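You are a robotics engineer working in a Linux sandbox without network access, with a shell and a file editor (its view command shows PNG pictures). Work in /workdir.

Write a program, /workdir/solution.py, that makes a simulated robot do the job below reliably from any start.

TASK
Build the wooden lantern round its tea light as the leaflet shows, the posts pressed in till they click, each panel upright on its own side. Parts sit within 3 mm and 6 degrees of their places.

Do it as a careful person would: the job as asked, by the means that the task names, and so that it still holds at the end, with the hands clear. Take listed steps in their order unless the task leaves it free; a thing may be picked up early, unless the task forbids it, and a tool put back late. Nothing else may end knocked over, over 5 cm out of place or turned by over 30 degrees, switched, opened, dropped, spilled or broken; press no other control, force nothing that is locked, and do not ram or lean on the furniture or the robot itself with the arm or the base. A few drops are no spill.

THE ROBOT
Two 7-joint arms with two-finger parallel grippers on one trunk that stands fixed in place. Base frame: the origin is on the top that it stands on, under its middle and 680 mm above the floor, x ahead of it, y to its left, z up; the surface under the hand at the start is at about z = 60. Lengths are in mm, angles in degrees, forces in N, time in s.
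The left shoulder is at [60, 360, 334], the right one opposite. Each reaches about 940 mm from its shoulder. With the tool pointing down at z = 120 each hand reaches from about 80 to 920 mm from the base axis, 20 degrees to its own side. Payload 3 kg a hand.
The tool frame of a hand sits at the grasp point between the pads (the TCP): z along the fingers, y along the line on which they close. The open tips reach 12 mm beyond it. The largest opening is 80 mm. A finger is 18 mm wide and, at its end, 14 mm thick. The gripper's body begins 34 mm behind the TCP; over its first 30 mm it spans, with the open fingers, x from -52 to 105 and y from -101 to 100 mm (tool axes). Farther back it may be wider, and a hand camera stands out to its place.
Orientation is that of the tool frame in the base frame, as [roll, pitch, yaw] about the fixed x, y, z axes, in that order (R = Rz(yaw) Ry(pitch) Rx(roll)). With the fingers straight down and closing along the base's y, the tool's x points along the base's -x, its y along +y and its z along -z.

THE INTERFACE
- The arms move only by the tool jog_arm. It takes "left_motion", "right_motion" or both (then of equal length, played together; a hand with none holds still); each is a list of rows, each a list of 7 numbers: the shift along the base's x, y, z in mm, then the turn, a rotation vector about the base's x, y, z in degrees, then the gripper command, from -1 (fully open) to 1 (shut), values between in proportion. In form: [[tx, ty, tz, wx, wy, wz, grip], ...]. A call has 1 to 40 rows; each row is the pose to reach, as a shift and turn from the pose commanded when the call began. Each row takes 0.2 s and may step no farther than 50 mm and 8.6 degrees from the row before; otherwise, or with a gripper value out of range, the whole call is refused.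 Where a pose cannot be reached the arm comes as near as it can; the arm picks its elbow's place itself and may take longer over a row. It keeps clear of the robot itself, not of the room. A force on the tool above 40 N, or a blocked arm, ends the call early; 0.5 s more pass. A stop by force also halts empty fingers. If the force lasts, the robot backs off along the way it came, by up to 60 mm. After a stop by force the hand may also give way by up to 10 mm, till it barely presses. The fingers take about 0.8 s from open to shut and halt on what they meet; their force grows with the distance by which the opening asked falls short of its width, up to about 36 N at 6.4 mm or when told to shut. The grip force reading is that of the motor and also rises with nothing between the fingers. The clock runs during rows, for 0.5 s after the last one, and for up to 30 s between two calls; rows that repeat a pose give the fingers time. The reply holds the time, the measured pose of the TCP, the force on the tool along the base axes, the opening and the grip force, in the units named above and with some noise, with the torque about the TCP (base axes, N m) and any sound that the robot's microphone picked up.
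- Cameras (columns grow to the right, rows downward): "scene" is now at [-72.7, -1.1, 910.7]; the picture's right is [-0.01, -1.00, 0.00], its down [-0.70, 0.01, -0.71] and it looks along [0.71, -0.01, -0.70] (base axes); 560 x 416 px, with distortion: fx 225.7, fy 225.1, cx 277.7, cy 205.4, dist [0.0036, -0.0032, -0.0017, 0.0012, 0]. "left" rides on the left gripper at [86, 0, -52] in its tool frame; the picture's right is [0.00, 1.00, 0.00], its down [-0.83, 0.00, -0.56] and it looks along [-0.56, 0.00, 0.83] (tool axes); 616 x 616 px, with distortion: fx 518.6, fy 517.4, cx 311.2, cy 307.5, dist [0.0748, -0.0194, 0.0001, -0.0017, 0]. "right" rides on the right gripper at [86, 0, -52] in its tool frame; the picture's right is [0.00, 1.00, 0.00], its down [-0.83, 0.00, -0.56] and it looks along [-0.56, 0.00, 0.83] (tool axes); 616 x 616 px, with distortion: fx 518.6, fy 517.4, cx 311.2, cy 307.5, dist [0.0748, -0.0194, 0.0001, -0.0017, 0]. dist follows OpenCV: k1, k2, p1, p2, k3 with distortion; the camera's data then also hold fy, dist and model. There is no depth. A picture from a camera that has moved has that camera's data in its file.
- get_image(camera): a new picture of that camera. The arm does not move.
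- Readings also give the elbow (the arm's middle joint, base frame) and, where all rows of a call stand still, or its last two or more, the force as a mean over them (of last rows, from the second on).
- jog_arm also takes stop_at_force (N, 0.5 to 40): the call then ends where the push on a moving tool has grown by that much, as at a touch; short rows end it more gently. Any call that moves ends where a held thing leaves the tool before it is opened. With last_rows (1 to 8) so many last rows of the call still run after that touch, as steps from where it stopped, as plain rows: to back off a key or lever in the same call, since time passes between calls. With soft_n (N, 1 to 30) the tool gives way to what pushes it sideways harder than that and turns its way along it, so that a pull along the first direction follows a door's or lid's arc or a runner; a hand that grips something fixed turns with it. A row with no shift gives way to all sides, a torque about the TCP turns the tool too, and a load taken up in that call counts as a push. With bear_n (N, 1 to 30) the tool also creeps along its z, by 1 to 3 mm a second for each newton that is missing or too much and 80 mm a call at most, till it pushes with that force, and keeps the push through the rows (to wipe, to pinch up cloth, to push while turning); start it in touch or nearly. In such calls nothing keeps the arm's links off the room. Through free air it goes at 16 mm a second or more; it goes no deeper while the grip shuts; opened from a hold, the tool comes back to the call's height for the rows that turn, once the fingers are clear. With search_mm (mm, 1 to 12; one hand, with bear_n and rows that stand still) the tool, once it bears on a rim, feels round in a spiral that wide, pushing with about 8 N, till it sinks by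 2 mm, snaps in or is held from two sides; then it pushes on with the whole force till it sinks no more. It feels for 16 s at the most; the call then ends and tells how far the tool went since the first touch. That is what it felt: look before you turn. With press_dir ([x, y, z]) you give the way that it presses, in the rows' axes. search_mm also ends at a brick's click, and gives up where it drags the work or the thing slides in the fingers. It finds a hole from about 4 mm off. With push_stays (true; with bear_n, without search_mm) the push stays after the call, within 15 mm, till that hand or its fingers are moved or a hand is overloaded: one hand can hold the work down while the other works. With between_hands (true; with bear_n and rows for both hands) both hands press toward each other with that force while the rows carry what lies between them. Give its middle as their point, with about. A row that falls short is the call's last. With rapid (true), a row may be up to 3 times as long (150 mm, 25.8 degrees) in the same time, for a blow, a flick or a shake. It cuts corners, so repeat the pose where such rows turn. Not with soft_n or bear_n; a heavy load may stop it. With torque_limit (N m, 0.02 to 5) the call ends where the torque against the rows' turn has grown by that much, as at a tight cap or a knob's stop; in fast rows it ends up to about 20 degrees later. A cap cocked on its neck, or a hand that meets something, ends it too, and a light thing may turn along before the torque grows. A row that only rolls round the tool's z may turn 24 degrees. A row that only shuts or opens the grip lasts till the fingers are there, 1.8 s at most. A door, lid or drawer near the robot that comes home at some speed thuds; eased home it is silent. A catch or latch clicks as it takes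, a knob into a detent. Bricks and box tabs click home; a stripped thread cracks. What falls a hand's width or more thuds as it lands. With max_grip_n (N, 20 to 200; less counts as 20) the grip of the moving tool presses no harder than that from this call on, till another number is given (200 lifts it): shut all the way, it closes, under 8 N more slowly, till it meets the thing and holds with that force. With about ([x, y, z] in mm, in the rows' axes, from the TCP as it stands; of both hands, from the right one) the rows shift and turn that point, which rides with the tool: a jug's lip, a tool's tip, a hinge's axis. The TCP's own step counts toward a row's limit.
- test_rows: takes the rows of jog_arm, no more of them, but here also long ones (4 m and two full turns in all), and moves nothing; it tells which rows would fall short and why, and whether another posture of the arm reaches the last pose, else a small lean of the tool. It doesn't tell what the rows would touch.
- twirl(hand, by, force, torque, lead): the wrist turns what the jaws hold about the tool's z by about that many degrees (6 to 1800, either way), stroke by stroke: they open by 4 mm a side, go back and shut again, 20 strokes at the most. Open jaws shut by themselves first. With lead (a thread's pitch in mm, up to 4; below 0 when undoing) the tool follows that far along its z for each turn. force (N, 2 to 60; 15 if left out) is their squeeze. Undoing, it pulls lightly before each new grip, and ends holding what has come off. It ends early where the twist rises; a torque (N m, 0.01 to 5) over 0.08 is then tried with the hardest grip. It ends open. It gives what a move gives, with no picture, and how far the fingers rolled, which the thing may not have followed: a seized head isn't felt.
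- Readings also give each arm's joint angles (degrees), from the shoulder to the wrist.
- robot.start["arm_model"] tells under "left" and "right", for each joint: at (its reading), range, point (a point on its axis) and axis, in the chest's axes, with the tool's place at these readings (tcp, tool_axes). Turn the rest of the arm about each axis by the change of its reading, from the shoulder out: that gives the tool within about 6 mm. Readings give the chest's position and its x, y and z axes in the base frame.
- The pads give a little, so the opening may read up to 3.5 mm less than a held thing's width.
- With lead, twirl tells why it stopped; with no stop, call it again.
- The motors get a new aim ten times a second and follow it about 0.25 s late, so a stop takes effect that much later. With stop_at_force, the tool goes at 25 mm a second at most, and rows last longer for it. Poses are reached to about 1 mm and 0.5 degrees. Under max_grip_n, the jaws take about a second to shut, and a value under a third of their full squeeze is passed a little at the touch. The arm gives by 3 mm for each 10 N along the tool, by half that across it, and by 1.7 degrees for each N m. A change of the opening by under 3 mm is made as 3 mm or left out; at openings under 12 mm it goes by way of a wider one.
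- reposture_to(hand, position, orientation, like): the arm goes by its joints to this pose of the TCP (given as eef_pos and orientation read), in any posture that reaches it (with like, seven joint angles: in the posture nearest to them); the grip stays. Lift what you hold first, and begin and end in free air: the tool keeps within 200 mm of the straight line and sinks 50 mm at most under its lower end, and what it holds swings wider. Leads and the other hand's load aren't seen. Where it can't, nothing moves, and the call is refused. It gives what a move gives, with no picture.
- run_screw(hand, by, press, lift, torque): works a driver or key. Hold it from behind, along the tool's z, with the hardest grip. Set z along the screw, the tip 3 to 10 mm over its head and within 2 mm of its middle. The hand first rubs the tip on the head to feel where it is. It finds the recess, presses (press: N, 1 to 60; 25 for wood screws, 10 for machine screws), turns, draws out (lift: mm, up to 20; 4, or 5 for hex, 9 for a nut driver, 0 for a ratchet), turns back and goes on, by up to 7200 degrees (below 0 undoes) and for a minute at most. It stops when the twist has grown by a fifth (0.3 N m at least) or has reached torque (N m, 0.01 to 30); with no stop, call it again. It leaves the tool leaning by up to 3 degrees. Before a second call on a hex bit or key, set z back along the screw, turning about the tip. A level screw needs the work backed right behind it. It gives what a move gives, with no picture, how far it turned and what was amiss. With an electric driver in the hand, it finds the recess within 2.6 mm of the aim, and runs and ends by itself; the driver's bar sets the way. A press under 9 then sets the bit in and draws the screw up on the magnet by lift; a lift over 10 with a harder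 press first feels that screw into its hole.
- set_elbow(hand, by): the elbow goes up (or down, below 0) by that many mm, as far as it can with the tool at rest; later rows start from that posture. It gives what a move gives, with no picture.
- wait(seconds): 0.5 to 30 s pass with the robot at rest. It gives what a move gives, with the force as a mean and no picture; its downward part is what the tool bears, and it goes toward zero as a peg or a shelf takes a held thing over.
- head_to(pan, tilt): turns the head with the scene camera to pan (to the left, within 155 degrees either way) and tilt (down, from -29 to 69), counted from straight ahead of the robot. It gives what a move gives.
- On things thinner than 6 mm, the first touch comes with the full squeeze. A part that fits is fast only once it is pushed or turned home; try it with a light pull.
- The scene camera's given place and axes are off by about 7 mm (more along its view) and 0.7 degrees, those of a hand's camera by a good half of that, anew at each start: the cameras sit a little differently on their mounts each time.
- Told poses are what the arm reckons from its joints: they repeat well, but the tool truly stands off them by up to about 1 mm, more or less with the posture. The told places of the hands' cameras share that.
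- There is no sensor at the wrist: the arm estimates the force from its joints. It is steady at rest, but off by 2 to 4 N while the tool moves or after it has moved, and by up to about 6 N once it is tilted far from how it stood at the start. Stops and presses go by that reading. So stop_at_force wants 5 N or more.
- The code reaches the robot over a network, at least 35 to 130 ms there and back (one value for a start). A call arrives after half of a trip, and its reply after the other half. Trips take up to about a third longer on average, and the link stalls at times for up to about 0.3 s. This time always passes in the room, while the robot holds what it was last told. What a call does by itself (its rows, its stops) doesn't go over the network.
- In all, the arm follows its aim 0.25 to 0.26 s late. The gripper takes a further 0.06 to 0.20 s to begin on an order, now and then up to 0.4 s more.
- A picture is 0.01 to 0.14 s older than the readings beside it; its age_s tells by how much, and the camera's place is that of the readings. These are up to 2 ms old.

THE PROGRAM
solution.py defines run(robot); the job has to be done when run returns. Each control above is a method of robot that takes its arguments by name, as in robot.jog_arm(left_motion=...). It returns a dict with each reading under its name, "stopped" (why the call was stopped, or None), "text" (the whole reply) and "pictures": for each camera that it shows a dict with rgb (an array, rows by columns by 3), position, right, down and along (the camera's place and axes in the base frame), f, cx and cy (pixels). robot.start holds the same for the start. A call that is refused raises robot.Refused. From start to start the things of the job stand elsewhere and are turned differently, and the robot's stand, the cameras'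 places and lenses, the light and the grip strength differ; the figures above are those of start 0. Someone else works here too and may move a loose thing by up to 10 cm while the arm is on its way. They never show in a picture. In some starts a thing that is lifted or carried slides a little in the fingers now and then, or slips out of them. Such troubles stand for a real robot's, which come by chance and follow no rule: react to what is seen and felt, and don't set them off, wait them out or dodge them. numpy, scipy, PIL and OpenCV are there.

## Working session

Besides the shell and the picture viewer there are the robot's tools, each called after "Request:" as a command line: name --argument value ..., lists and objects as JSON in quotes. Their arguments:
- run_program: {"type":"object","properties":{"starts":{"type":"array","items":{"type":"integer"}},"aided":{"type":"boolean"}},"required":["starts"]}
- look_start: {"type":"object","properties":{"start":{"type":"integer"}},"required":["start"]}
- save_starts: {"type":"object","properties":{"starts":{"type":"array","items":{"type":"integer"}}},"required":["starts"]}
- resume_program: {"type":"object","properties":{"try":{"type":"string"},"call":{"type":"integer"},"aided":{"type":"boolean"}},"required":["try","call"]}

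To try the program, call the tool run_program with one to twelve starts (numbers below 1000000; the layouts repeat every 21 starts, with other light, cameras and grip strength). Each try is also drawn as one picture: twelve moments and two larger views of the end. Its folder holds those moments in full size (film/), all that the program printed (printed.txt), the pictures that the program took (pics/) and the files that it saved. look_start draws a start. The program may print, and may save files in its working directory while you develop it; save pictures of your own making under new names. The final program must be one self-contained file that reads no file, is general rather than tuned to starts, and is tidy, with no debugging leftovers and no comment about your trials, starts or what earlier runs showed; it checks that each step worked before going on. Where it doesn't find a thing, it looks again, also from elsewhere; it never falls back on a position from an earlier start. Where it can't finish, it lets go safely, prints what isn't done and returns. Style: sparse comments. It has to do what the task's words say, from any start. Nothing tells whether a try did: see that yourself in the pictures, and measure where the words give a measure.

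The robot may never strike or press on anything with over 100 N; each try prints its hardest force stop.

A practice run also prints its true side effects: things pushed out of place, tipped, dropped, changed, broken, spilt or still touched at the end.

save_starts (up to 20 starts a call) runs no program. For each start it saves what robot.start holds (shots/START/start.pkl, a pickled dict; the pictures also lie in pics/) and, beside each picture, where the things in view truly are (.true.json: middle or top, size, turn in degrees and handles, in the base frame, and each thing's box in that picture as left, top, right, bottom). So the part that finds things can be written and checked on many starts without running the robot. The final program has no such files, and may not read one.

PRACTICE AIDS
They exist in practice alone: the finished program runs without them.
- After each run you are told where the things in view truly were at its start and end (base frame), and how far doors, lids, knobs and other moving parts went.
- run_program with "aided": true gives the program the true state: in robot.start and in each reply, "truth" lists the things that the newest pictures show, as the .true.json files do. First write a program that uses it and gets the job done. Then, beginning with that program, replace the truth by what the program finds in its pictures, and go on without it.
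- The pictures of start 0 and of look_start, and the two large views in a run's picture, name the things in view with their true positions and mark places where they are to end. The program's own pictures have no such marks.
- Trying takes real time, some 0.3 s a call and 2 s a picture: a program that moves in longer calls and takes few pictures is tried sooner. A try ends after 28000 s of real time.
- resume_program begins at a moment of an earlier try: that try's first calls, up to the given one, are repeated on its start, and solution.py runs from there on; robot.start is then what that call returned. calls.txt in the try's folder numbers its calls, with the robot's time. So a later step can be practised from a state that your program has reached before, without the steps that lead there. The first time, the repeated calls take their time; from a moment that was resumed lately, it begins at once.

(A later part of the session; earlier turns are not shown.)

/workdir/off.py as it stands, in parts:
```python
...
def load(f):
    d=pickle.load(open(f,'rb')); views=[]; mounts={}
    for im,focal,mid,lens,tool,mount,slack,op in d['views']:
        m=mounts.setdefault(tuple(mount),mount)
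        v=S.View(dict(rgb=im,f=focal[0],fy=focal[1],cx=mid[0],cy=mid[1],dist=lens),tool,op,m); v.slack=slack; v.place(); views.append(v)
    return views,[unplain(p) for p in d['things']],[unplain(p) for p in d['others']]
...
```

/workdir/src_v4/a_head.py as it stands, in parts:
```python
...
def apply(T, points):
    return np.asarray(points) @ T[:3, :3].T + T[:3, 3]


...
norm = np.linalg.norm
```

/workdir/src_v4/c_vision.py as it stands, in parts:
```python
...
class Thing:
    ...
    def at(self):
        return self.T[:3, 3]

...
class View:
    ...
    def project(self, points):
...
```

View /workdir/runs/019_start107/film.png

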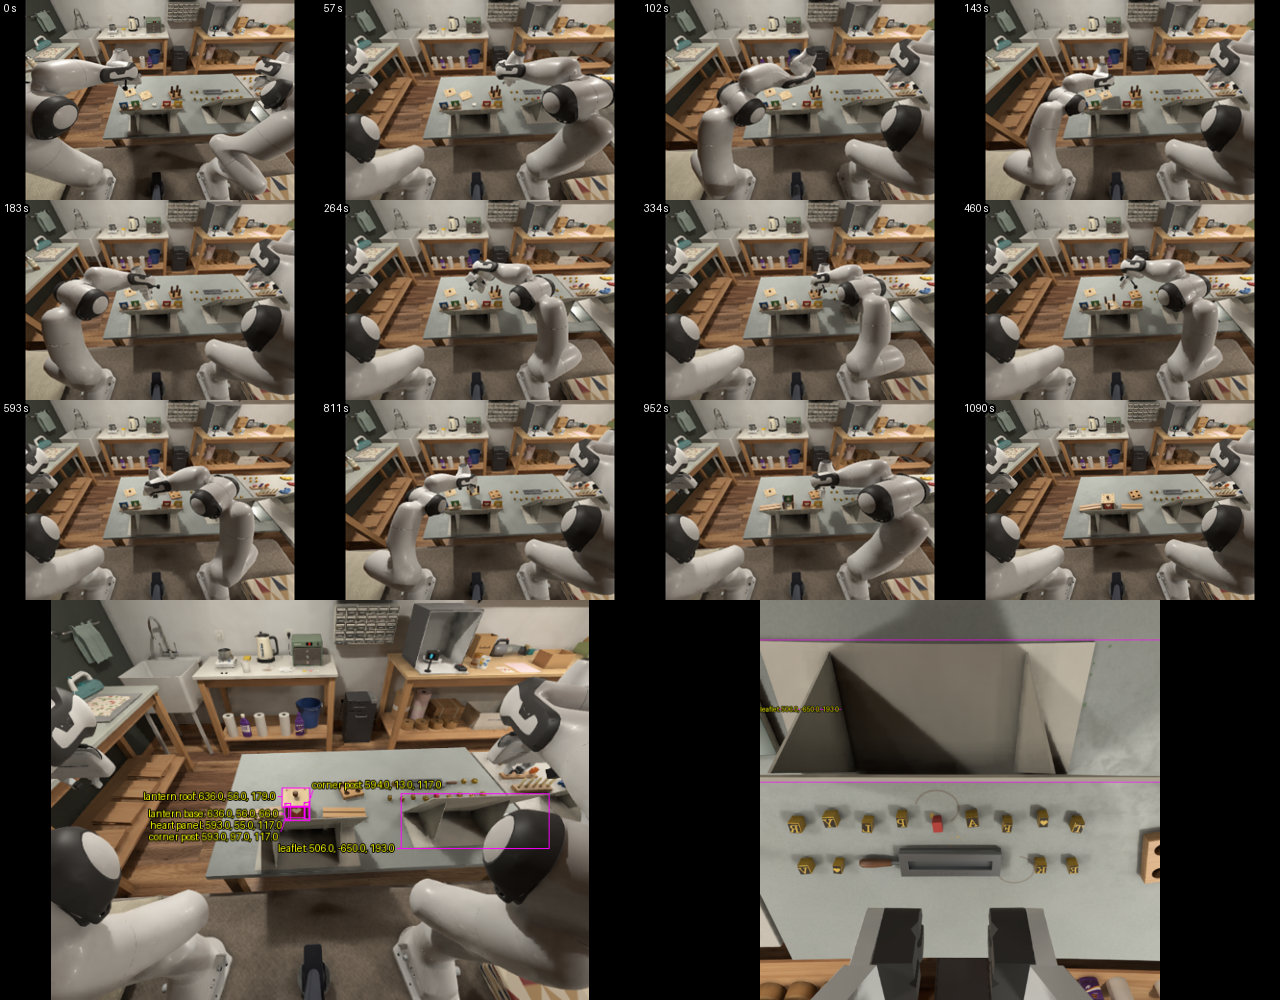

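```bash
cd /workdir; ls v | head -80; ls runs/019_start106 | head -12; ls runs/019_start106/pics | head -20; ls shots/1 shots/1/* | head -20
```

```text
a.png
b.png
c.png
layout0.pkl
layout1.pkl
layout15.pkl
layout17.pkl
layout2.pkl
layout3.pkl
layout5.pkl
layout7.pkl
layout8.pkl
leaf.png
o1.txt
o2.txt
t14.png
tables.png
calls.txt
film
film.png
k001_survey.pkl
k002_pick.pkl
k003_pick.pkl
k004_pick.pkl
k005_place.pkl
k006_place.pkl
k007_place.pkl
k008_after.pkl
k009_pick.pkl
000_left.json
000_left.png
000_right.json
000_right.png
000_scene.json
000_scene.png
006_left.json
006_left.png
010_left.json
010_left.png
013_left.json
013_left.png
017_left.json
017_left.png
022_right.json
022_right.png
026_right.json
026_right.png
029_right.json
029_right.png
shots/1/start.pkl

shots/1:
pics
start.pkl

shots/1/pics:
000_left.json
000_left.png
000_left.true.json
000_right.json
000_right.png
000_right.true.json
000_scene.json
000_scene.png
000_scene.true.json
```

View /workdir/v/leaf.png

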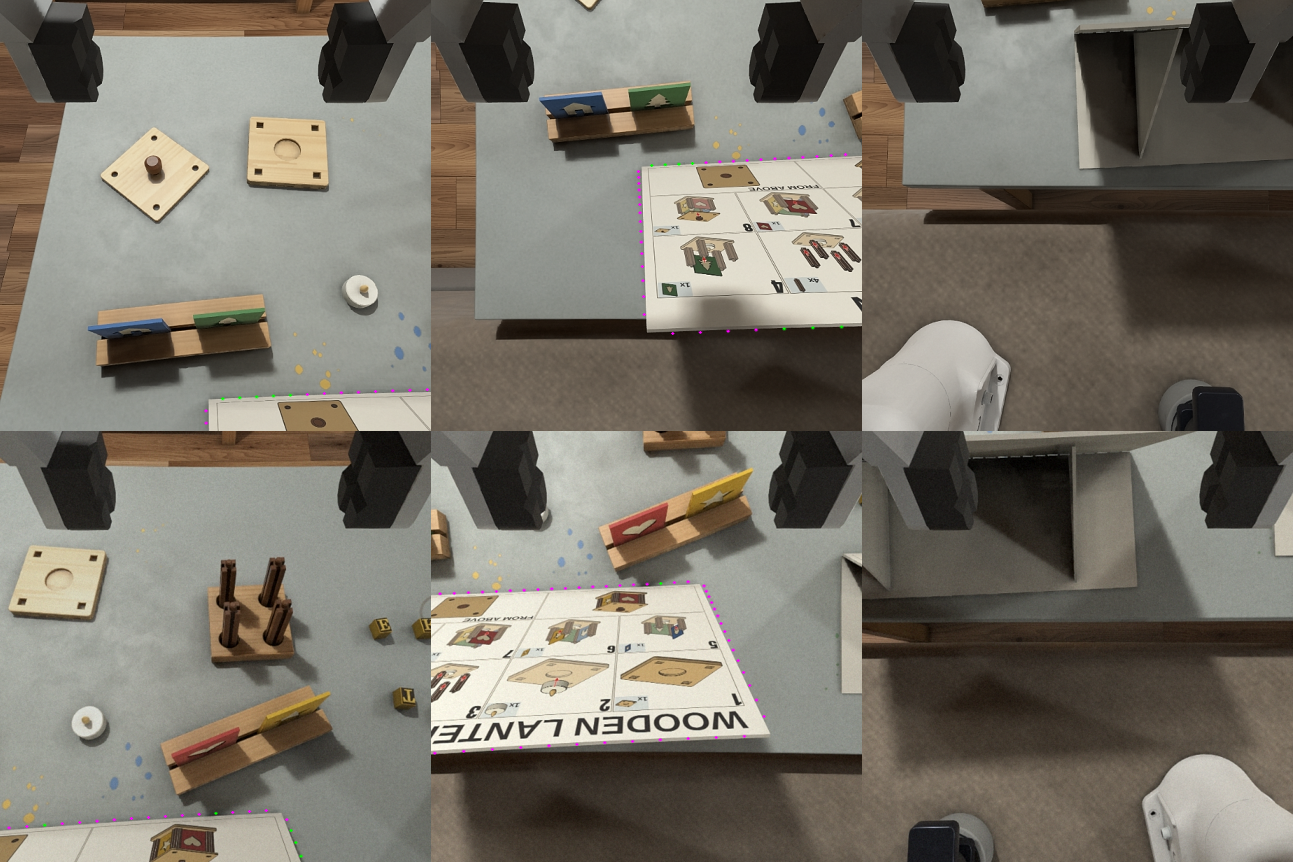

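```bash
cd /workdir; cat kv.py | head -40; cat dev.py | head -40
```

```text
from off import *
# kv.py out scale run:k[:i,j] ...
ims=[]
for a in sys.argv[3:]:
    r,k,*idx=a.split(':'); f=glob.glob(f'runs/{r}/k{int(k):03d}_*.pkl')[0]
    views,things,others=load(f)
    for i in (eval(idx[0]+',') if idx else range(min(3,len(views)))): ims.append(draw(views[i],things if not os.environ.get('RAW') else [],things+others,float(sys.argv[2])))
n=3 if len(ims)>4 or len(ims)==3 else 2
while len(ims)%n: ims.append(ims[0]*0)
cv2.imwrite(f'v/{sys.argv[1]}.png',np.vstack([np.hstack(ims[k:k+n]) for k in range(0,len(ims),n)])[...,::-1])
import pickle,json,glob,os,sys
import numpy as np,cv2
np.set_printoptions(precision=2,suppress=True,linewidth=170)
def load_pic(path):
    d=json.load(open(path[:-4]+'.json')); d={k:(np.array(v) if isinstance(v,list) else v) for k,v in d.items()}
    d['rgb']=cv2.imread(path)[...,::-1].copy(); return d
def draw(S,view,things,others=None,sc=2,reach=1.0):
    im=cv2.resize(view.image.astype(np.uint8),None,fx=sc,fy=sc,interpolation=cv2.INTER_CUBIC)
    for t in things:
        m=S.measure(view,t,others if others is not None else things,reach)
        if m is None: continue
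        px=view.project(m[0])[0]
        for p,e in zip(px,m[1]):
            cv2.circle(im,(int(round(((p[0]+.5)*sc-.5)*16)),int(round(((p[1]+.5)*sc-.5)*16))),16,(0,255,0) if abs(e)<.8 else (255,0,255),-1,cv2.LINE_AA,4)
    return im[::-1,::-1].copy()
```

```bash
cd /workdir; cat off.py; cat > leafs.py <<'EOF'
from off import *
ims=[]
for d in sys.argv[1:]:
    views,things,others=load(glob.glob(f'runs/{d}/k001_*.pkl')[0])
    leaf=min([t for t in things if t.kind=='leaflet'],key=lambda t:abs(t.at[1]))
    W,H=640,460
    u,v=np.meshgrid(np.linspace(-211,211,W),np.linspace(1,0,H))
    P=apply(leaf.T,np.dstack([u,-96.5+v*153.5,4+v*260]).reshape(-1,3)).reshape(H,W,3)
    best=np.zeros((H,W)); out=np.zeros((H,W,3),np.uint8); n=leaf.T[:3,:3]@[0,-.87,.5]
    for w in views:
        px,ins=w.project(P); px=px.astype(np.float32); ray=w.T[:3,3]-P; dist=norm(ray,axis=2)
        q=ins*cv2.remap(w.free,px,None,cv2.INTER_NEAREST)*(ray@n)/dist**3
        im=cv2.remap(w.image,px,None,cv2.INTER_CUBIC).clip(0,255).astype(np.uint8)
        out[q>best]=im[q>best]; best=np.maximum(best,q)
    ims.append(out)
while len(ims)%2: ims.append(ims[0]*0)
cv2.imwrite('v/leafs.png',np.vstack([np.hstack(ims[k:k+2]) for k in range(0,len(ims),2)])[...,::-1])
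EOF
python leafs.py 019_start105 019_start106 019_start107 019_start108 019_start109 019_start110
```

```text
from lib import *
class Fake:
    Refused=RuntimeError
    def __init__(s,st): s.start=dict(st)
def setq(job,arm,q):
    T=arm.chain.forward(np.array(q)[None])[0]; r=job.link.reply
    r[arm.hand+'_joint angles']=list(q); r[arm.hand+'_eef_pos']=list(T[:3,3]); r[arm.hand+'_orientation']=list(S.Rotation.from_matrix(T[:3,:3]).as_euler('xyz',degrees=True))
def unplain(p):
    sh=S.Shape(0); sh.__dict__.update(p[2]); return S.Thing(p[0],p[1],sh)
def layout(s):
    f=f'/workdir/v/layout{s}.pkl'
    ks=[k for k in sorted(glob.glob('/workdir/runs/*/k001_survey.pkl')) if int(k.split('start')[1].split('/')[0])%21==s and int(k.split('/')[3][:3])>=13]
    if not os.path.exists(f) and ks:
        _,things,_=load(ks[-1]); st=pickle.load(open(f'/workdir/shots/{s}/start.pkl','rb'))
        pickle.dump(({k:v for k,v in st.items() if k!='pictures'},[t for t in things if t.kind=='base'][0].at[2],[(t.kind,t.T) for t in things]),open(f,'wb'))
    if not os.path.exists(f):
        views,M,things,st=survey(s); w=S.World(); w.z=[t for t in things if t.kind=='base'][0].at[2]
        if not any(t.kind=='leaflet' for t in things):
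            for h in S.HANDS: S.align_on_fingers([v for v in views if v.mount is M[h]])
            for k in ('leaflet','post holder','panel holder','panel holder'):
                t=S.Thing(k,S.pose()); t.lost=True; w.things.append(t); w.find(views,t)
        pickle.dump(({k:v for k,v in st.items() if k!='pictures'},w.z,[(t.kind,t.T) for t in w.things+things]),open(f,'wb'))
    return pickle.load(open(f,'rb'))
def mkjob(s):
    st,z,things=layout(s)
    job=S.Job(Fake(st)); w=job.world
    for arm in job.arms: setq(job,arm,arm.home); job.link.reply[arm.hand+'_width']=38
    w.z=z; w.things=[S.Thing(*t) for t in things]; job.lantern=w.all('base')[0]; job.planner=S.Planner(w,job.arms,job.lantern)
    return job
def advance(job,out,route=True):
    P=job.planner; L=job.lantern; kind=P.todo[0]; plan=P.plan_fetch()
    if not plan or plan.cost>8 or len(P.fitted) in (1,5) and job.awkward():
        sl=P.plan_slide()
        if sl: L.T=sl.seat; out.append(f'SLIDE{sl.arm.hand[0]}{sl.cost:.0f}({L.at[0]:.0f},{L.at[1]:.0f})'); plan=P.plan_fetch()
        else: out.append('noslide')
    out.append(f'{kind[:2]}:{plan.arm.hand[0]}{plan.cost:.1f}/{S.slant(plan.grip.pose):.0f}')
    return plan
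def commit(job,plan):
    P=job.planner; L=job.lantern; kind=P.todo[0]
    job.world.things.remove(plan.thing); L.shape=L.shape.joined(plan.thing.shape,S.SEATS[kind][plan.seat],kind!="tea light"); P.fitted.append((kind,plan.seat))
def dry(s):
    job=mkjob(s); P=job.planner; out=[f'{s}:']; t0=time.time()
    while P.todo:
        plan=advance(job,out)
        if not plan: break
        arm=plan.arm; setq(job,arm.other,arm.other.home)
        try:
            r=arm.surroundings().route(arm.q,plan.q,arm.boxes()); out[-1]+=f'r{len(r)}'
            setq(job,arm,arm.chain.solve(S.shifted(plan.thing.T@plan.grip.pose,S.Z*135)[None],plan.q[None])[0][0])
            arm.load,arm.grip,arm.hold=plan.thing,S.inv(plan.grip.pose),plan.grip.width; job.seat=plan.seat
            seat,q=job.choose_seat(arm); r=arm.surroundings().route(arm.q,q,arm.boxes()); out[-1]+=f'{len(r)}'; setq(job,arm,q)
        except S.Trouble as e: out.append('['+str(e)+']')
        arm.load=None
        commit(job,plan)
    return ' '.join(out)+f' cpu {time.time()-t0:.0f}'
def load(f):
    d=pickle.load(open(f,'rb')); views=[]; mounts={}
    for im,focal,mid,lens,tool,mount,slack,op in d['views']:
        m=mounts.setdefault(tuple(mount),mount)
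        v=S.View(dict(rgb=im,f=focal[0],fy=focal[1],cx=mid[0],cy=mid[1],dist=lens),tool,op,m); v.slack=slack; v.place(); views.append(v)
    return views,[unplain(p) for p in d['things']],[unplain(p) for p in d['others']]
if __name__=='__main__':
    from multiprocessing import Pool
    with Pool(2) as p:
        for r in p.imap(dry,map(int,sys.argv[1:])): print(r,flush=True)Traceback (most recent call last):
  File "/workdir/leafs.py", line 8, in <module>
    P=apply(leaf.T,np.dstack([u,-96.5+v*153.5,4+v*260]).reshape(-1,3)).reshape(H,W,3)
      ^^^^^
NameError: name 'apply' is not defined
```

View /workdir/v/leafs.png

```text
The path /workdir/v/leafs.png does not exist. Please provide a valid path.
```

```bash
cd /workdir; sed -i 's/^ims=\[\]/ims=[]; apply=S.apply; norm=S.norm/' leafs.py; python leafs.py 019_start105 019_start106 019_start107 019_start108 019_start109 019_start110
```

```text
(no output)
```

View /workdir/v/leafs.png

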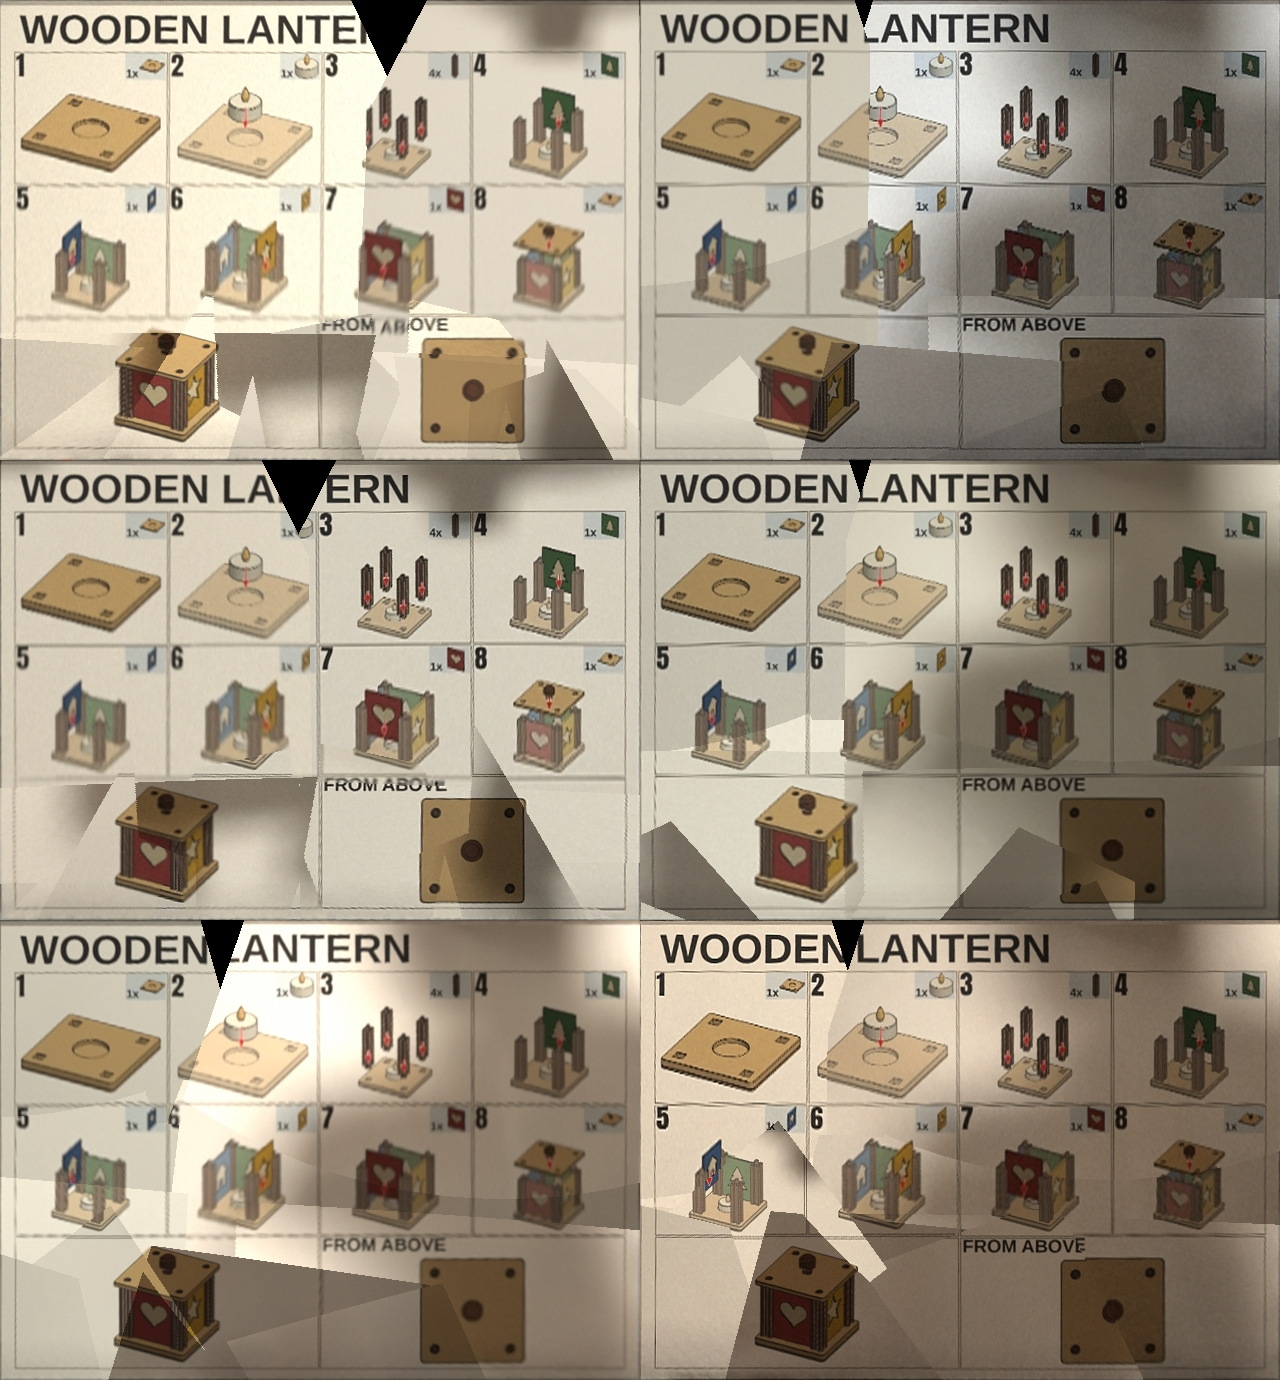

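Request:
run_program --starts '[112,113,114,115,116,117,118]' --aided false

```text
start 112: the program ran to its end; ended at 611 s after 454 calls; force stops 0; side effects: none; picture: runs/020_start112/film.png
truly, at the start (base frame, mm): lantern base middle [242.0, -59.0, 6.0], turned 45.0 degrees; battery tea light middle [461.0, -47.0, 18.0], turned -107.0 degrees; fir panel middle [431.0, -227.0, 49.0], turned -111.0 degrees; house panel middle [394.0, -324.0, 49.0], turned -111.0 degrees; star panel middle [395.0, 168.0, 49.0], turned -67.0 degrees; heart panel middle [436.0, 73.0, 49.0], turned -67.0 degrees; lantern roof middle [250.0, -256.0, 17.0], turned -43.0 degrees; corner post middle [230.0, 201.0, 58.0], turned -91.0 degrees; corner post middle [290.0, 201.0, 58.0], turned -91.0 degrees; corner post middle [229.0, 141.0, 58.0], turned -91.0 degrees; corner post middle [289.0, 141.0, 58.0], turned -91.0 degrees; leaflet middle [614.0, -60.0, 133.0], turned -90.0 degrees; panel holder middle [412.0, -276.0, 11.0], turned -111.0 degrees; panel holder middle [416.0, 121.0, 11.0], turned -67.0 degrees; letter t type middle [355.0, 360.0, 12.0], turned -97.0 degrees; brass heart middle [367.0, 420.0, 12.0], turned -86.0 degrees
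truly, at the end (base frame, mm): lantern base middle [243.0, -59.0, 6.0], turned 44.0 degrees; fir panel middle [214.0, -29.0, 57.0], turned -136.0 degrees; house panel middle [212.0, -89.0, 57.0], turned -46.0 degrees; lantern roof middle [243.0, -59.0, 119.0], turned -46.0 degrees; corner post middle [244.0, 0.0, 57.0], turned -136.0 degrees; corner post middle [183.0, -58.0, 57.0], turned -46.0 degrees; corner post middle [302.0, -60.0, 57.0], turned -136.0 degrees; corner post middle [242.0, -119.0, 57.0], turned -136.0 degrees; leaflet middle [544.0, 600.0, 133.0], turned -90.0 degrees
The lantern is built.

start 113: the program ran to its end; ended at 839 s after 555 calls; force stops 0; side effects: none; picture: runs/020_start113/film.png
truly, at the start (base frame, mm): lantern base middle [206.0, -33.0, 6.0], turned -35.0 degrees; battery tea light middle [251.0, -377.0, 18.0], turned 43.0 degrees; fir panel middle [429.0, -195.0, 49.0], turned -90.0 degrees; house panel middle [429.0, -299.0, 49.0], turned -90.0 degrees; star panel middle [415.0, 243.0, 49.0], turned -92.0 degrees; heart panel middle [412.0, 139.0, 49.0], turned -92.0 degrees; lantern roof middle [212.0, -220.0, 17.0], turned 132.0 degrees; corner post middle [250.0, 155.0, 58.0], turned -79.0 degrees; corner post middle [309.0, 166.0, 58.0], turned -79.0 degrees; corner post middle [262.0, 96.0, 58.0], turned -79.0 degrees; corner post middle [321.0, 108.0, 58.0], turned -79.0 degrees; panel holder middle [429.0, -247.0, 11.0], turned -90.0 degrees; panel holder middle [413.0, 191.0, 11.0], turned -92.0 degrees; leaflet middle [591.0, -29.0, 133.0], turned -94.0 degrees; letter t type middle [355.0, 360.0, 12.0], turned -97.0 degrees; brass heart middle [367.0, 420.0, 12.0], turned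 -86.0 degrees
truly, at the end (base frame, mm): lantern base middle [207.0, -35.0, 6.0], turned -35.0 degrees; house panel middle [241.0, -58.0, 57.0], turned -125.0 degrees; star panel middle [172.0, -11.0, 57.0], turned -125.0 degrees; lantern roof middle [207.0, -35.0, 119.0], turned 55.0 degrees; corner post middle [265.0, -24.0, 57.0], turned -125.0 degrees; corner post middle [196.0, 24.0, 57.0], turned -35.0 degrees; corner post middle [148.0, -45.0, 57.0], turned -35.0 degrees; corner post middle [217.0, -93.0, 57.0], turned -125.0 degrees; leaflet middle [544.0, 600.0, 133.0], turned -90.0 degrees
Setback: the tea light slipped out of the fingers.
The lantern is built.

start 114: the program ran to its end; ended at 619 s after 472 calls; force stops 0; side effects: none; picture: runs/020_start114/film.png
truly, at the start (base frame, mm): lantern base middle [235.0, -38.0, 6.0], turned 94.0 degrees; battery tea light middle [390.0, -72.0, 18.0], turned 71.0 degrees; fir panel middle [435.0, -213.0, 49.0], turned -90.0 degrees; house panel middle [435.0, -317.0, 49.0], turned -90.0 degrees; star panel middle [406.0, 246.0, 49.0], turned -91.0 degrees; heart panel middle [404.0, 142.0, 49.0], turned -91.0 degrees; lantern roof middle [195.0, -225.0, 17.0], turned 81.0 degrees; corner post middle [230.0, 184.0, 58.0], turned -54.0 degrees; corner post middle [278.0, 220.0, 58.0], turned -54.0 degrees; corner post middle [265.0, 136.0, 58.0], turned -54.0 degrees; corner post middle [314.0, 172.0, 58.0], turned -54.0 degrees; leaflet middle [606.0, -181.0, 133.0], turned -89.0 degrees; panel holder middle [405.0, 194.0, 11.0], turned -91.0 degrees; letter t type middle [355.0, 360.0, 12.0], turned -97.0 degrees; panel holder middle [435.0, -265.0, 11.0],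 turned -90.0 degrees; brass heart middle [367.0, 420.0, 12.0], turned -86.0 degrees
truly, at the end (base frame, mm): lantern base middle [234.0, -40.0, 6.0], turned 94.0 degrees; fir panel middle [192.0, -42.0, 57.0], turned -86.0 degrees; house panel middle [237.0, -82.0, 57.0], turned -176.0 degrees; lantern roof middle [234.0, -40.0, 119.0], turned 4.0 degrees; corner post middle [189.0, -1.0, 57.0], turned -86.0 degrees; corner post middle [273.0, 5.0, 57.0], turned -86.0 degrees; corner post middle [195.0, -85.0, 57.0], turned 4.0 degrees; corner post middle [279.0, -79.0, 57.0], turned 4.0 degrees; leaflet middle [544.0, 600.0, 133.0], turned -90.0 degrees
The lantern is built.

start 115: the program ran to its end; ended at 683 s after 498 calls; force stops 0; side effects: none; picture: runs/020_start115/film.png
truly, at the start (base frame, mm): lantern base middle [200.0, -96.0, 6.0], turned -47.0 degrees; battery tea light middle [568.0, -330.0, 18.0], turned -103.0 degrees; fir panel middle [411.0, -226.0, 49.0], turned -91.0 degrees; house panel middle [409.0, -330.0, 49.0], turned -91.0 degrees; star panel middle [366.0, 190.0, 49.0], turned -84.0 degrees; heart panel middle [377.0, 86.0, 49.0], turned -84.0 degrees; lantern roof middle [274.0, -354.0, 17.0], turned 67.0 degrees; corner post middle [203.0, 194.0, 58.0], turned -93.0 degrees; corner post middle [263.0, 191.0, 58.0], turned -93.0 degrees; corner post middle [200.0, 134.0, 58.0], turned -93.0 degrees; corner post middle [259.0, 131.0, 58.0], turned -93.0 degrees; leaflet middle [592.0, -26.0, 133.0], turned -95.0 degrees; panel holder middle [410.0, -278.0, 11.0], turned -91.0 degrees; panel holder middle [371.0, 138.0, 11.0], turned -84.0 degrees; letter t type middle [355.0, 360.0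, 12.0], turned -97.0 degrees
truly, at the end (base frame, mm): lantern base middle [366.0, -73.0, 6.0], turned -40.0 degrees; fir panel middle [334.0, -46.0, 57.0], turned -130.0 degrees; house panel middle [339.0, -105.0, 57.0], turned -40.0 degrees; star panel middle [393.0, -40.0, 57.0], turned -40.0 degrees; lantern roof middle [367.0, -73.0, 119.0], turned 50.0 degrees; corner post middle [425.0, -67.0, 57.0], turned -130.0 degrees; corner post middle [371.0, -132.0, 57.0], turned -40.0 degrees; corner post middle [361.0, -13.0, 57.0], turned -130.0 degrees; corner post middle [307.0, -78.0, 57.0], turned -40.0 degrees; leaflet middle [544.0, 600.0, 133.0], turned -90.0 degrees
The lantern is built.

start 116: the program ran to its end; ended at 714 s after 504 calls; force stops 0; side effects: none; picture: runs/020_start116/film.png
truly, at the start (base frame, mm): lantern base middle [254.0, -21.0, 6.0], turned -117.0 degrees; battery tea light middle [440.0, -18.0, 18.0], turned -92.0 degrees; fir panel middle [416.0, -154.0, 49.0], turned -75.0 degrees; house panel middle [442.0, -254.0, 49.0], turned -75.0 degrees; star panel middle [418.0, 225.0, 49.0], turned -76.0 degrees; heart panel middle [443.0, 124.0, 49.0], turned -76.0 degrees; lantern roof middle [276.0, -285.0, 17.0], turned 67.0 degrees; corner post middle [218.0, 183.0, 58.0], turned -56.0 degrees; corner post middle [268.0, 216.0, 58.0], turned -56.0 degrees; corner post middle [251.0, 133.0, 58.0], turned -56.0 degrees; corner post middle [301.0, 166.0, 58.0], turned -56.0 degrees; leaflet middle [604.0, -117.0, 133.0], turned -88.0 degrees; panel holder middle [429.0, -204.0, 11.0], turned -75.0 degrees; panel holder middle [430.0, 175.0, 11.0], turned -76.0 degrees; letter t type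 middle [355.0, 360.0, 12.0], turned -97.0 degrees; brass heart middle [367.0, 420.0, 12.0], turned -86.0 degrees
truly, at the end (base frame, mm): lantern base middle [253.0, -26.0, 6.0], turned -117.0 degrees; house panel middle [290.0, -45.0, 57.0], turned -117.0 degrees; star panel middle [215.0, -7.0, 57.0], turned -117.0 degrees; lantern roof middle [252.0, -26.0, 119.0], turned 63.0 degrees; corner post middle [234.0, 31.0, 57.0], turned -27.0 degrees; corner post middle [309.0, -7.0, 57.0], turned -27.0 degrees; corner post middle [271.0, -82.0, 57.0], turned -27.0 degrees; corner post middle [196.0, -44.0, 57.0], turned -27.0 degrees; leaflet middle [544.0, 600.0, 133.0], turned -90.0 degrees
Setback: the roof slipped out of the fingers.
The lantern is built.

start 117: the program ran to its end; ended at 634 s after 459 calls; force stops 0; side effects: none; picture: runs/020_start117/film.png
truly, at the start (base frame, mm): lantern base middle [269.0, -97.0, 6.0], turned 19.0 degrees; battery tea light middle [436.0, -100.0, 18.0], turned -171.0 degrees; fir panel middle [419.0, -192.0, 49.0], turned -81.0 degrees; house panel middle [435.0, -295.0, 49.0], turned -81.0 degrees; star panel middle [368.0, 196.0, 49.0], turned -60.0 degrees; heart panel middle [420.0, 106.0, 49.0], turned -60.0 degrees; lantern roof middle [265.0, -317.0, 17.0], turned -121.0 degrees; corner post middle [166.0, 178.0, 58.0], turned -92.0 degrees; corner post middle [226.0, 176.0, 58.0], turned -92.0 degrees; corner post middle [163.0, 118.0, 58.0], turned -92.0 degrees; corner post middle [223.0, 116.0, 58.0], turned -92.0 degrees; leaflet middle [614.0, -60.0, 133.0], turned -90.0 degrees; panel holder middle [427.0, -243.0, 11.0], turned -81.0 degrees; panel holder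 middle [394.0, 151.0, 11.0], turned -60.0 degrees; letter t type middle [355.0, 360.0, 12.0], turned -97.0 degrees; brass heart middle [367.0, 420.0, 12.0], turned -86.0 degrees
truly, at the end (base frame, mm): lantern base middle [267.0, -97.0, 6.0], turned 19.0 degrees; fir panel middle [227.0, -111.0, 57.0], turned -70.0 degrees; house panel middle [281.0, -136.0, 57.0], turned -161.0 degrees; lantern roof middle [267.0, -97.0, 119.0], turned 109.0 degrees; corner post middle [293.0, -43.0, 57.0], turned -71.0 degrees; corner post middle [213.0, -71.0, 57.0], turned -71.0 degrees; corner post middle [320.0, -123.0, 57.0], turned -71.0 degrees; corner post middle [241.0, -150.0, 57.0], turned 19.0 degrees; leaflet middle [544.0, 600.0, 133.0], turned -90.0 degrees
The lantern is built.

start 118: the program ran to its end; ended at 706 s after 492 calls; force stops 0; side effects: none; picture: runs/020_start118/film.png
truly, at the start (base frame, mm): lantern base middle [171.0, -4.0, 6.0], turned -178.0 degrees; battery tea light middle [293.0, -83.0, 18.0], turned 10.0 degrees; fir panel middle [441.0, -253.0, 49.0], turned -92.0 degrees; house panel middle [438.0, -357.0, 49.0], turned -92.0 degrees; star panel middle [411.0, 118.0, 49.0], turned -117.0 degrees; heart panel middle [363.0, 26.0, 49.0], turned -117.0 degrees; lantern roof middle [215.0, -214.0, 17.0], turned 123.0 degrees; corner post middle [198.0, 214.0, 58.0], turned -95.0 degrees; corner post middle [258.0, 209.0, 58.0], turned -95.0 degrees; corner post middle [193.0, 154.0, 58.0], turned -95.0 degrees; corner post middle [253.0, 149.0, 58.0], turned -95.0 degrees; leaflet middle [590.0, -9.0, 133.0], turned -91.0 degrees; panel holder middle [440.0, -305.0, 11.0], turned -92.0 degrees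; panel holder middle [387.0, 72.0, 11.0], turned -117.0 degrees; letter t type middle [355.0, 360.0, 12.0], turned -97.0 degrees; brass heart middle [367.0, 420.0, 12.0], turned -86.0 degrees
truly, at the end (base frame, mm): lantern base middle [241.0, -7.0, 6.0], turned -178.0 degrees; heart panel middle [199.0, -8.0, 57.0], turned -89.0 degrees; lantern roof middle [240.0, -7.0, 119.0], turned -178.0 degrees; corner post middle [282.0, 36.0, 57.0], turned -88.0 degrees; corner post middle [284.0, -48.0, 57.0], turned -89.0 degrees; corner post middle [198.0, 34.0, 57.0], turned -88.0 degrees; corner post middle [200.0, -50.0, 57.0], turned 2.0 degrees; leaflet middle [544.0, 600.0, 133.0], turned -90.0 degrees
The lantern is built.
```

Request:
run_program --starts '[119,120,121,122,123,124,125]' --aided false

```text
start 119: the program ran to its end; ended at 608 s after 471 calls; force stops 0; side effects: none; picture: runs/021_start119/film.png
truly, at the start (base frame, mm): lantern base middle [338.0, -58.0, 6.0], turned 176.0 degrees; battery tea light middle [130.0, -29.0, 18.0], turned -132.0 degrees; fir panel middle [445.0, -196.0, 49.0], turned -90.0 degrees; house panel middle [445.0, -300.0, 49.0], turned -90.0 degrees; star panel middle [379.0, 193.0, 49.0], turned -111.0 degrees; heart panel middle [342.0, 95.0, 49.0], turned -111.0 degrees; lantern roof middle [232.0, -268.0, 17.0], turned -25.0 degrees; corner post middle [132.0, 121.0, 58.0], turned -74.0 degrees; corner post middle [189.0, 137.0, 58.0], turned -74.0 degrees; corner post middle [148.0, 63.0, 58.0], turned -74.0 degrees; corner post middle [206.0, 79.0, 58.0], turned -74.0 degrees; leaflet middle [594.0, -88.0, 133.0], turned -91.0 degrees; panel holder middle [445.0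, -248.0, 11.0], turned -90.0 degrees; panel holder middle [360.0, 144.0, 11.0], turned -111.0 degrees; letter t type middle [355.0, 360.0, 12.0], turned -97.0 degrees; brass heart middle [367.0, 420.0, 12.0], turned -86.0 degrees
truly, at the end (base frame, mm): lantern base middle [336.0, -59.0, 6.0], turned 175.0 degrees; fir panel middle [294.0, -56.0, 57.0], turned -95.0 degrees; heart panel middle [378.0, -63.0, 57.0], turned -95.0 degrees; lantern roof middle [336.0, -60.0, 119.0], turned -95.0 degrees; corner post middle [298.0, -14.0, 57.0], turned -96.0 degrees; corner post middle [290.0, -97.0, 57.0], turned -5.0 degrees; corner post middle [382.0, -21.0, 57.0], turned -96.0 degrees; corner post middle [374.0, -105.0, 57.0], turned -95.0 degrees; leaflet middle [544.0, 600.0, 133.0], turned -90.0 degrees
The lantern is built.

start 120: the program ran to its end; ended at 725 s after 541 calls; force stops 0; side effects: none; picture: runs/021_start120/film.png
truly, at the start (base frame, mm): lantern base middle [859.0, -31.0, 66.0], turned 79.0 degrees; battery tea light middle [725.0, -9.0, 78.0], turned -178.0 degrees; fir panel middle [638.0, 79.0, 109.0], turned 95.0 degrees; house panel middle [628.0, 182.0, 109.0], turned 95.0 degrees; star panel middle [669.0, -223.0, 109.0], turned 105.0 degrees; heart panel middle [642.0, -122.0, 109.0], turned 105.0 degrees; lantern roof middle [814.0, 223.0, 77.0], turned 179.0 degrees; corner post middle [844.0, -232.0, 118.0], turned 91.0 degrees; corner post middle [784.0, -234.0, 118.0], turned 91.0 degrees; corner post middle [842.0, -172.0, 118.0], turned 91.0 degrees; corner post middle [782.0, -174.0, 118.0], turned 91.0 degrees; leaflet middle [461.0, 8.0, 193.0], turned 89.0 degrees; panel holder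 middle [633.0, 131.0, 71.0], turned 95.0 degrees; panel holder middle [656.0, -172.0, 71.0], turned 105.0 degrees; letter t type middle [695.0, -410.0, 72.0], turned 83.0 degrees; brass heart middle [683.0, -470.0, 72.0], turned 94.0 degrees
truly, at the end (base frame, mm): lantern base middle [750.0, -42.0, 66.0], turned 82.0 degrees; heart panel middle [708.0, -36.0, 117.0], turned 82.0 degrees; lantern roof middle [750.0, -42.0, 179.0], turned 172.0 degrees; corner post middle [714.0, 6.0, 117.0], turned 83.0 degrees; corner post middle [786.0, -89.0, 117.0], turned 82.0 degrees; corner post middle [702.0, -78.0, 117.0], turned 82.0 degrees; corner post middle [797.0, -6.0, 117.0], turned 82.0 degrees; leaflet middle [506.0, -650.0, 193.0], turned 90.0 degrees
Setback: the heart slipped out of the fingers.
The lantern is built.

start 121: the program ran to its end; ended at 674 s after 483 calls; force stops 0; side effects: none; picture: runs/021_start121/film.png
truly, at the start (base frame, mm): lantern base middle [149.0, -5.0, 6.0], turned -127.0 degrees; battery tea light middle [221.0, -365.0, 18.0], turned -21.0 degrees; fir panel middle [443.0, -127.0, 49.0], turned -93.0 degrees; house panel middle [437.0, -231.0, 49.0], turned -93.0 degrees; star panel middle [378.0, 141.0, 49.0], turned -100.0 degrees; heart panel middle [360.0, 39.0, 49.0], turned -100.0 degrees; lantern roof middle [199.0, -209.0, 17.0], turned 7.0 degrees; corner post middle [204.0, 203.0, 58.0], turned -87.0 degrees; corner post middle [264.0, 207.0, 58.0], turned -87.0 degrees; corner post middle [207.0, 144.0, 58.0], turned -87.0 degrees; corner post middle [267.0, 147.0, 58.0], turned -87.0 degrees; leaflet middle [596.0, -1.0, 133.0], turned -89.0 degrees; panel holder middle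 [440.0, -179.0, 11.0], turned -93.0 degrees; panel holder middle [369.0, 90.0, 11.0], turned -100.0 degrees; letter t type middle [355.0, 360.0, 12.0], turned -97.0 degrees; brass heart middle [367.0, 420.0, 12.0], turned -86.0 degrees
truly, at the end (base frame, mm): lantern base middle [320.0, -91.0, 6.0], turned -129.0 degrees; fir panel middle [287.0, -64.0, 57.0], turned -129.0 degrees; lantern roof middle [320.0, -91.0, 119.0], turned -39.0 degrees; corner post middle [379.0, -85.0, 57.0], turned -39.0 degrees; corner post middle [314.0, -32.0, 57.0], turned -129.0 degrees; corner post middle [326.0, -150.0, 57.0], turned -39.0 degrees; corner post middle [260.0, -97.0, 57.0], turned -39.0 degrees; leaflet middle [544.0, 600.0, 133.0], turned -90.0 degrees
The lantern is built.

start 122: the program ran to its end; ended at 689 s after 497 calls; force stops 0; side effects: none; picture: runs/021_start122/film.png
truly, at the start (base frame, mm): lantern base middle [856.0, 55.0, 66.0], turned 142.0 degrees; battery tea light middle [644.0, 31.0, 78.0], turned 56.0 degrees; fir panel middle [631.0, 144.0, 109.0], turned 86.0 degrees; house panel middle [638.0, 248.0, 109.0], turned 86.0 degrees; star panel middle [632.0, -233.0, 109.0], turned 91.0 degrees; heart panel middle [630.0, -129.0, 109.0], turned 91.0 degrees; lantern roof middle [835.0, 289.0, 77.0], turned -99.0 degrees; corner post middle [787.0, -173.0, 118.0], turned 106.0 degrees; corner post middle [730.0, -191.0, 118.0], turned 106.0 degrees; corner post middle [770.0, -116.0, 118.0], turned 106.0 degrees; corner post middle [713.0, -133.0, 118.0], turned 106.0 degrees; panel holder middle [631.0, -181.0, 71.0], turned 91.0 degrees; leaflet middle [469.0, 12.0, 193.0], turned 93.0 degrees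; post holder middle [750.0, -153.0, 71.0], turned 106.0 degrees; panel holder middle [634.0, 196.0, 71.0], turned 86.0 degrees; letter t type middle [695.0, -410.0, 72.0], turned 83.0 degrees
truly, at the end (base frame, mm): lantern base middle [703.0, -2.0, 66.0], turned 143.0 degrees; house panel middle [669.0, 24.0, 117.0], turned 54.0 degrees; heart panel middle [678.0, -35.0, 117.0], turned 143.0 degrees; lantern roof middle [702.0, -2.0, 179.0], turned -127.0 degrees; corner post middle [711.0, -60.0, 117.0], turned 144.0 degrees; corner post middle [761.0, 7.0, 117.0], turned 144.0 degrees; corner post middle [644.0, -10.0, 117.0], turned 144.0 degrees; corner post middle [694.0, 57.0, 117.0], turned 143.0 degrees; leaflet middle [506.0, -650.0, 193.0], turned 90.0 degrees
The lantern is built.

start 123: the program ran to its end; ended at 672 s after 495 calls; force stops 0; side effects: none; picture: runs/021_start123/film.png
truly, at the start (base frame, mm): lantern base middle [155.0, -144.0, 6.0], turned 25.0 degrees; battery tea light middle [194.0, -7.0, 18.0], turned 120.0 degrees; fir panel middle [419.0, -231.0, 49.0], turned -96.0 degrees; house panel middle [408.0, -334.0, 49.0], turned -96.0 degrees; star panel middle [399.0, 94.0, 49.0], turned -119.0 degrees; heart panel middle [348.0, 3.0, 49.0], turned -119.0 degrees; lantern roof middle [271.0, -325.0, 17.0], turned -22.0 degrees; corner post middle [190.0, 203.0, 58.0], turned -127.0 degrees; corner post middle [238.0, 167.0, 58.0], turned -127.0 degrees; corner post middle [154.0, 155.0, 58.0], turned -127.0 degrees; corner post middle [202.0, 119.0, 58.0], turned -127.0 degrees; panel holder middle [414.0, -282.0, 11.0], turned -96.0 degrees; leaflet middle [592.0, -119.0, 133.0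], turned -86.0 degrees; panel holder middle [374.0, 49.0, 11.0], turned -119.0 degrees
truly, at the end (base frame, mm): lantern base middle [311.0, -137.0, 6.0], turned 24.0 degrees; fir panel middle [294.0, -98.0, 57.0], turned -156.0 degrees; house panel middle [273.0, -154.0, 57.0], turned -66.0 degrees; lantern roof middle [311.0, -137.0, 119.0], turned 114.0 degrees; corner post middle [366.0, -158.0, 57.0], turned -66.0 degrees; corner post middle [255.0, -116.0, 57.0], turned -156.0 degrees; corner post middle [332.0, -81.0, 57.0], turned -66.0 degrees; corner post middle [290.0, -192.0, 57.0], turned -65.0 degrees; leaflet middle [544.0, 600.0, 133.0], turned -90.0 degrees
The lantern is built.

start 124: the program ran to its end; ended at 652 s after 491 calls; force stops 0; side effects: none; picture: runs/021_start124/film.png
truly, at the start (base frame, mm): lantern base middle [196.0, -96.0, 6.0], turned -61.0 degrees; battery tea light middle [366.0, -149.0, 18.0], turned 1.0 degrees; fir panel middle [435.0, -257.0, 49.0], turned -88.0 degrees; house panel middle [439.0, -361.0, 49.0], turned -88.0 degrees; star panel middle [371.0, 214.0, 49.0], turned -75.0 degrees; heart panel middle [399.0, 114.0, 49.0], turned -75.0 degrees; lantern roof middle [281.0, -273.0, 17.0], turned -47.0 degrees; corner post middle [136.0, 120.0, 58.0], turned -53.0 degrees; corner post middle [184.0, 156.0, 58.0], turned -53.0 degrees; corner post middle [173.0, 72.0, 58.0], turned -53.0 degrees; corner post middle [220.0, 109.0, 58.0], turned -53.0 degrees; panel holder middle [385.0, 164.0, 11.0], turned -75.0 degrees; panel holder middle [437.0, -309.0, 11.0], turned -88.0 degrees; leaflet middle [600.0, -51.0, 133.0], turned -87.0 degrees; letter t type middle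 [355.0, 360.0, 12.0], turned -97.0 degrees; post holder middle [178.0, 114.0, 11.0], turned -53.0 degrees
truly, at the end (base frame, mm): lantern base middle [363.0, -43.0, 6.0], turned -60.0 degrees; fir panel middle [326.0, -64.0, 57.0], turned -60.0 degrees; star panel middle [342.0, -7.0, 57.0], turned -150.0 degrees; lantern roof middle [363.0, -43.0, 119.0], turned 30.0 degrees; corner post middle [420.0, -59.0, 57.0], turned 30.0 degrees; corner post middle [306.0, -28.0, 57.0], turned -60.0 degrees; corner post middle [378.0, 14.0, 57.0], turned -60.0 degrees; corner post middle [347.0, -101.0, 57.0], turned -60.0 degrees; leaflet middle [544.0, 600.0, 133.0], turned -90.0 degrees
The lantern is built.

start 125: the program ran to its end; ended at 707 s after 524 calls; force stops 0; side effects: none; picture: runs/021_start125/film.png
truly, at the start (base frame, mm): lantern base middle [851.0, -40.0, 66.0], turned 44.0 degrees; battery tea light middle [815.0, 112.0, 78.0], turned -16.0 degrees; fir panel middle [635.0, 216.0, 109.0], turned 101.0 degrees; house panel middle [615.0, 318.0, 109.0], turned 101.0 degrees; star panel middle [602.0, -190.0, 109.0], turned 89.0 degrees; heart panel middle [604.0, -86.0, 109.0], turned 89.0 degrees; lantern roof middle [831.0, 254.0, 77.0], turned 157.0 degrees; corner post middle [782.0, -239.0, 118.0], turned 86.0 degrees; corner post middle [722.0, -235.0, 118.0], turned 86.0 degrees; corner post middle [787.0, -179.0, 118.0], turned 86.0 degrees; corner post middle [727.0, -175.0, 118.0], turned 86.0 degrees; panel holder middle [625.0, 267.0, 71.0], turned 101.0 degrees; letter t type middle [695.0, -410.0, 72.0], turned 83.0 degrees; panel holder middle [603.0, -138.0, 71.0], turned 89.0 degrees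; brass heart middle [683.0, -470.0, 72.0], turned 94.0 degrees; post holder middle [755.0, -207.0, 71.0], turned 86.0 degrees
truly, at the end (base frame, mm): lantern base middle [667.0, 25.0, 66.0], turned 41.0 degrees; house panel middle [639.0, 57.0, 117.0], turned 41.0 degrees; heart panel middle [635.0, -3.0, 117.0], turned 131.0 degrees; lantern roof middle [667.0, 25.0, 179.0], turned 131.0 degrees; corner post middle [663.0, -34.0, 117.0], turned 132.0 degrees; corner post middle [726.0, 21.0, 117.0], turned 131.0 degrees; corner post middle [607.0, 29.0, 117.0], turned 131.0 degrees; corner post middle [670.0, 84.0, 117.0], turned 131.0 degrees; leaflet middle [506.0, -650.0, 193.0], turned 90.0 degrees
Setback: the tea light is not where it was.
The lantern is built.
```

```bash
cd /workdir; python st.py 020; python st.py 021; grep -h "hardest\|force stop" runs/021_start120/*.txt | head -3; grep -h "^confirm" runs/019*/log.txt runs/02[01]*/log.txt | awk '{k=$2; s=($2=="tea")?$4:$3; if(!(k in m)||s<m[k])m[k]=s; n[k]++} END{for(k in m)print k,m[k],n[k]}'; grep -h "^seated" runs/019*/log.txt runs/02[01]*/log.txt | awk '{print $NF}' | sort | uniq -c
```

```text
start112 teL2 poL3 poR3 poR1 s poR1 fiL1 hoL1 stR1 heL1 roL1 cpu 74 | The lantern is built.
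start113 teL5 [#58 SLIP jz172] teR23r HAND poL3 poL2 s poR1 poR1 fiL2 hoL1 stR2 heR1 roL2 s cpu 118 | The lantern is built.
start114 teL1 poL3 poR2 s poR1 poR1 fiL1 hoL2 stR1 heR1 roL2 cpu 76 | The lantern is built.
start115 teR4 SLIDE poR2 poR1 poR1 s poR1 fiL0 s hoL1 stR1 heL1 roL3 cpu 93 | The lantern is built.
start116 teL2 poR2 poR2 s poR1 poR1 fiL1 hoL0 stR1 heR1 roL2 [#434 SLIP jz163] roL1r cpu 118 | The lantern is built.
start117 teL2 poL4 poR3 poR2 poR3 fiL0 hoL1 stR2 heL1 roL2 cpu 75 | The lantern is built.
start118 teL3 SLIDE poR3 poR1 poR1 poR2 s fiL1 hoR2 stL1 heR2 roL2 cpu 91 | The lantern is built.
start119 teL3 poR2 poR1 poR3 s poR3 fiL1 hoL1 stR1 heR1 roL2 s cpu 72 | The lantern is built.
start120 teR7 REF#62 SLIDE poR3 poR2 s poR2 poR2 s fiR3 hoL2 stR0 heR1 [#428 SLIP jz186] heL6r roL2 cpu 92 | The lantern is built.
start121 teL7 SLIDE poR2 s poR2 poR1 poR2 s fiL1 hoL0 stR1 heL1 roL2 cpu 87 | The lantern is built.
start122 teL8 SLIDE poR2 poR1 poR1 poR1 fiL1 hoL0 stR1 heR0 roL2 cpu 82 | The lantern is built.
start123 teL2 SLIDE poL4 poR3 poR2 poR2 s fiL0 hoL1 stL1 heL0 s roL2 cpu 86 | The lantern is built.
start124 teL1 SLIDE poR1 poR1 poR2 s poL5 fiL0 hoR2 stR0 heR0 roL1 cpu 89 | The lantern is built.
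start125 SLIDE teL2 [#82 tea light is not where it was ] teL1 poR1 s poR1 s poR0 poR1 fiL0 hoL0 stR1 heR0 roL2 cpu 88 | The lantern is built.
star 0.66 21
fir 0.70 21
house 0.74 21
heart 0.70 21
roof 0.68 21
post 0.62 84
tea 0.65 21
    126 0
     84 1
```

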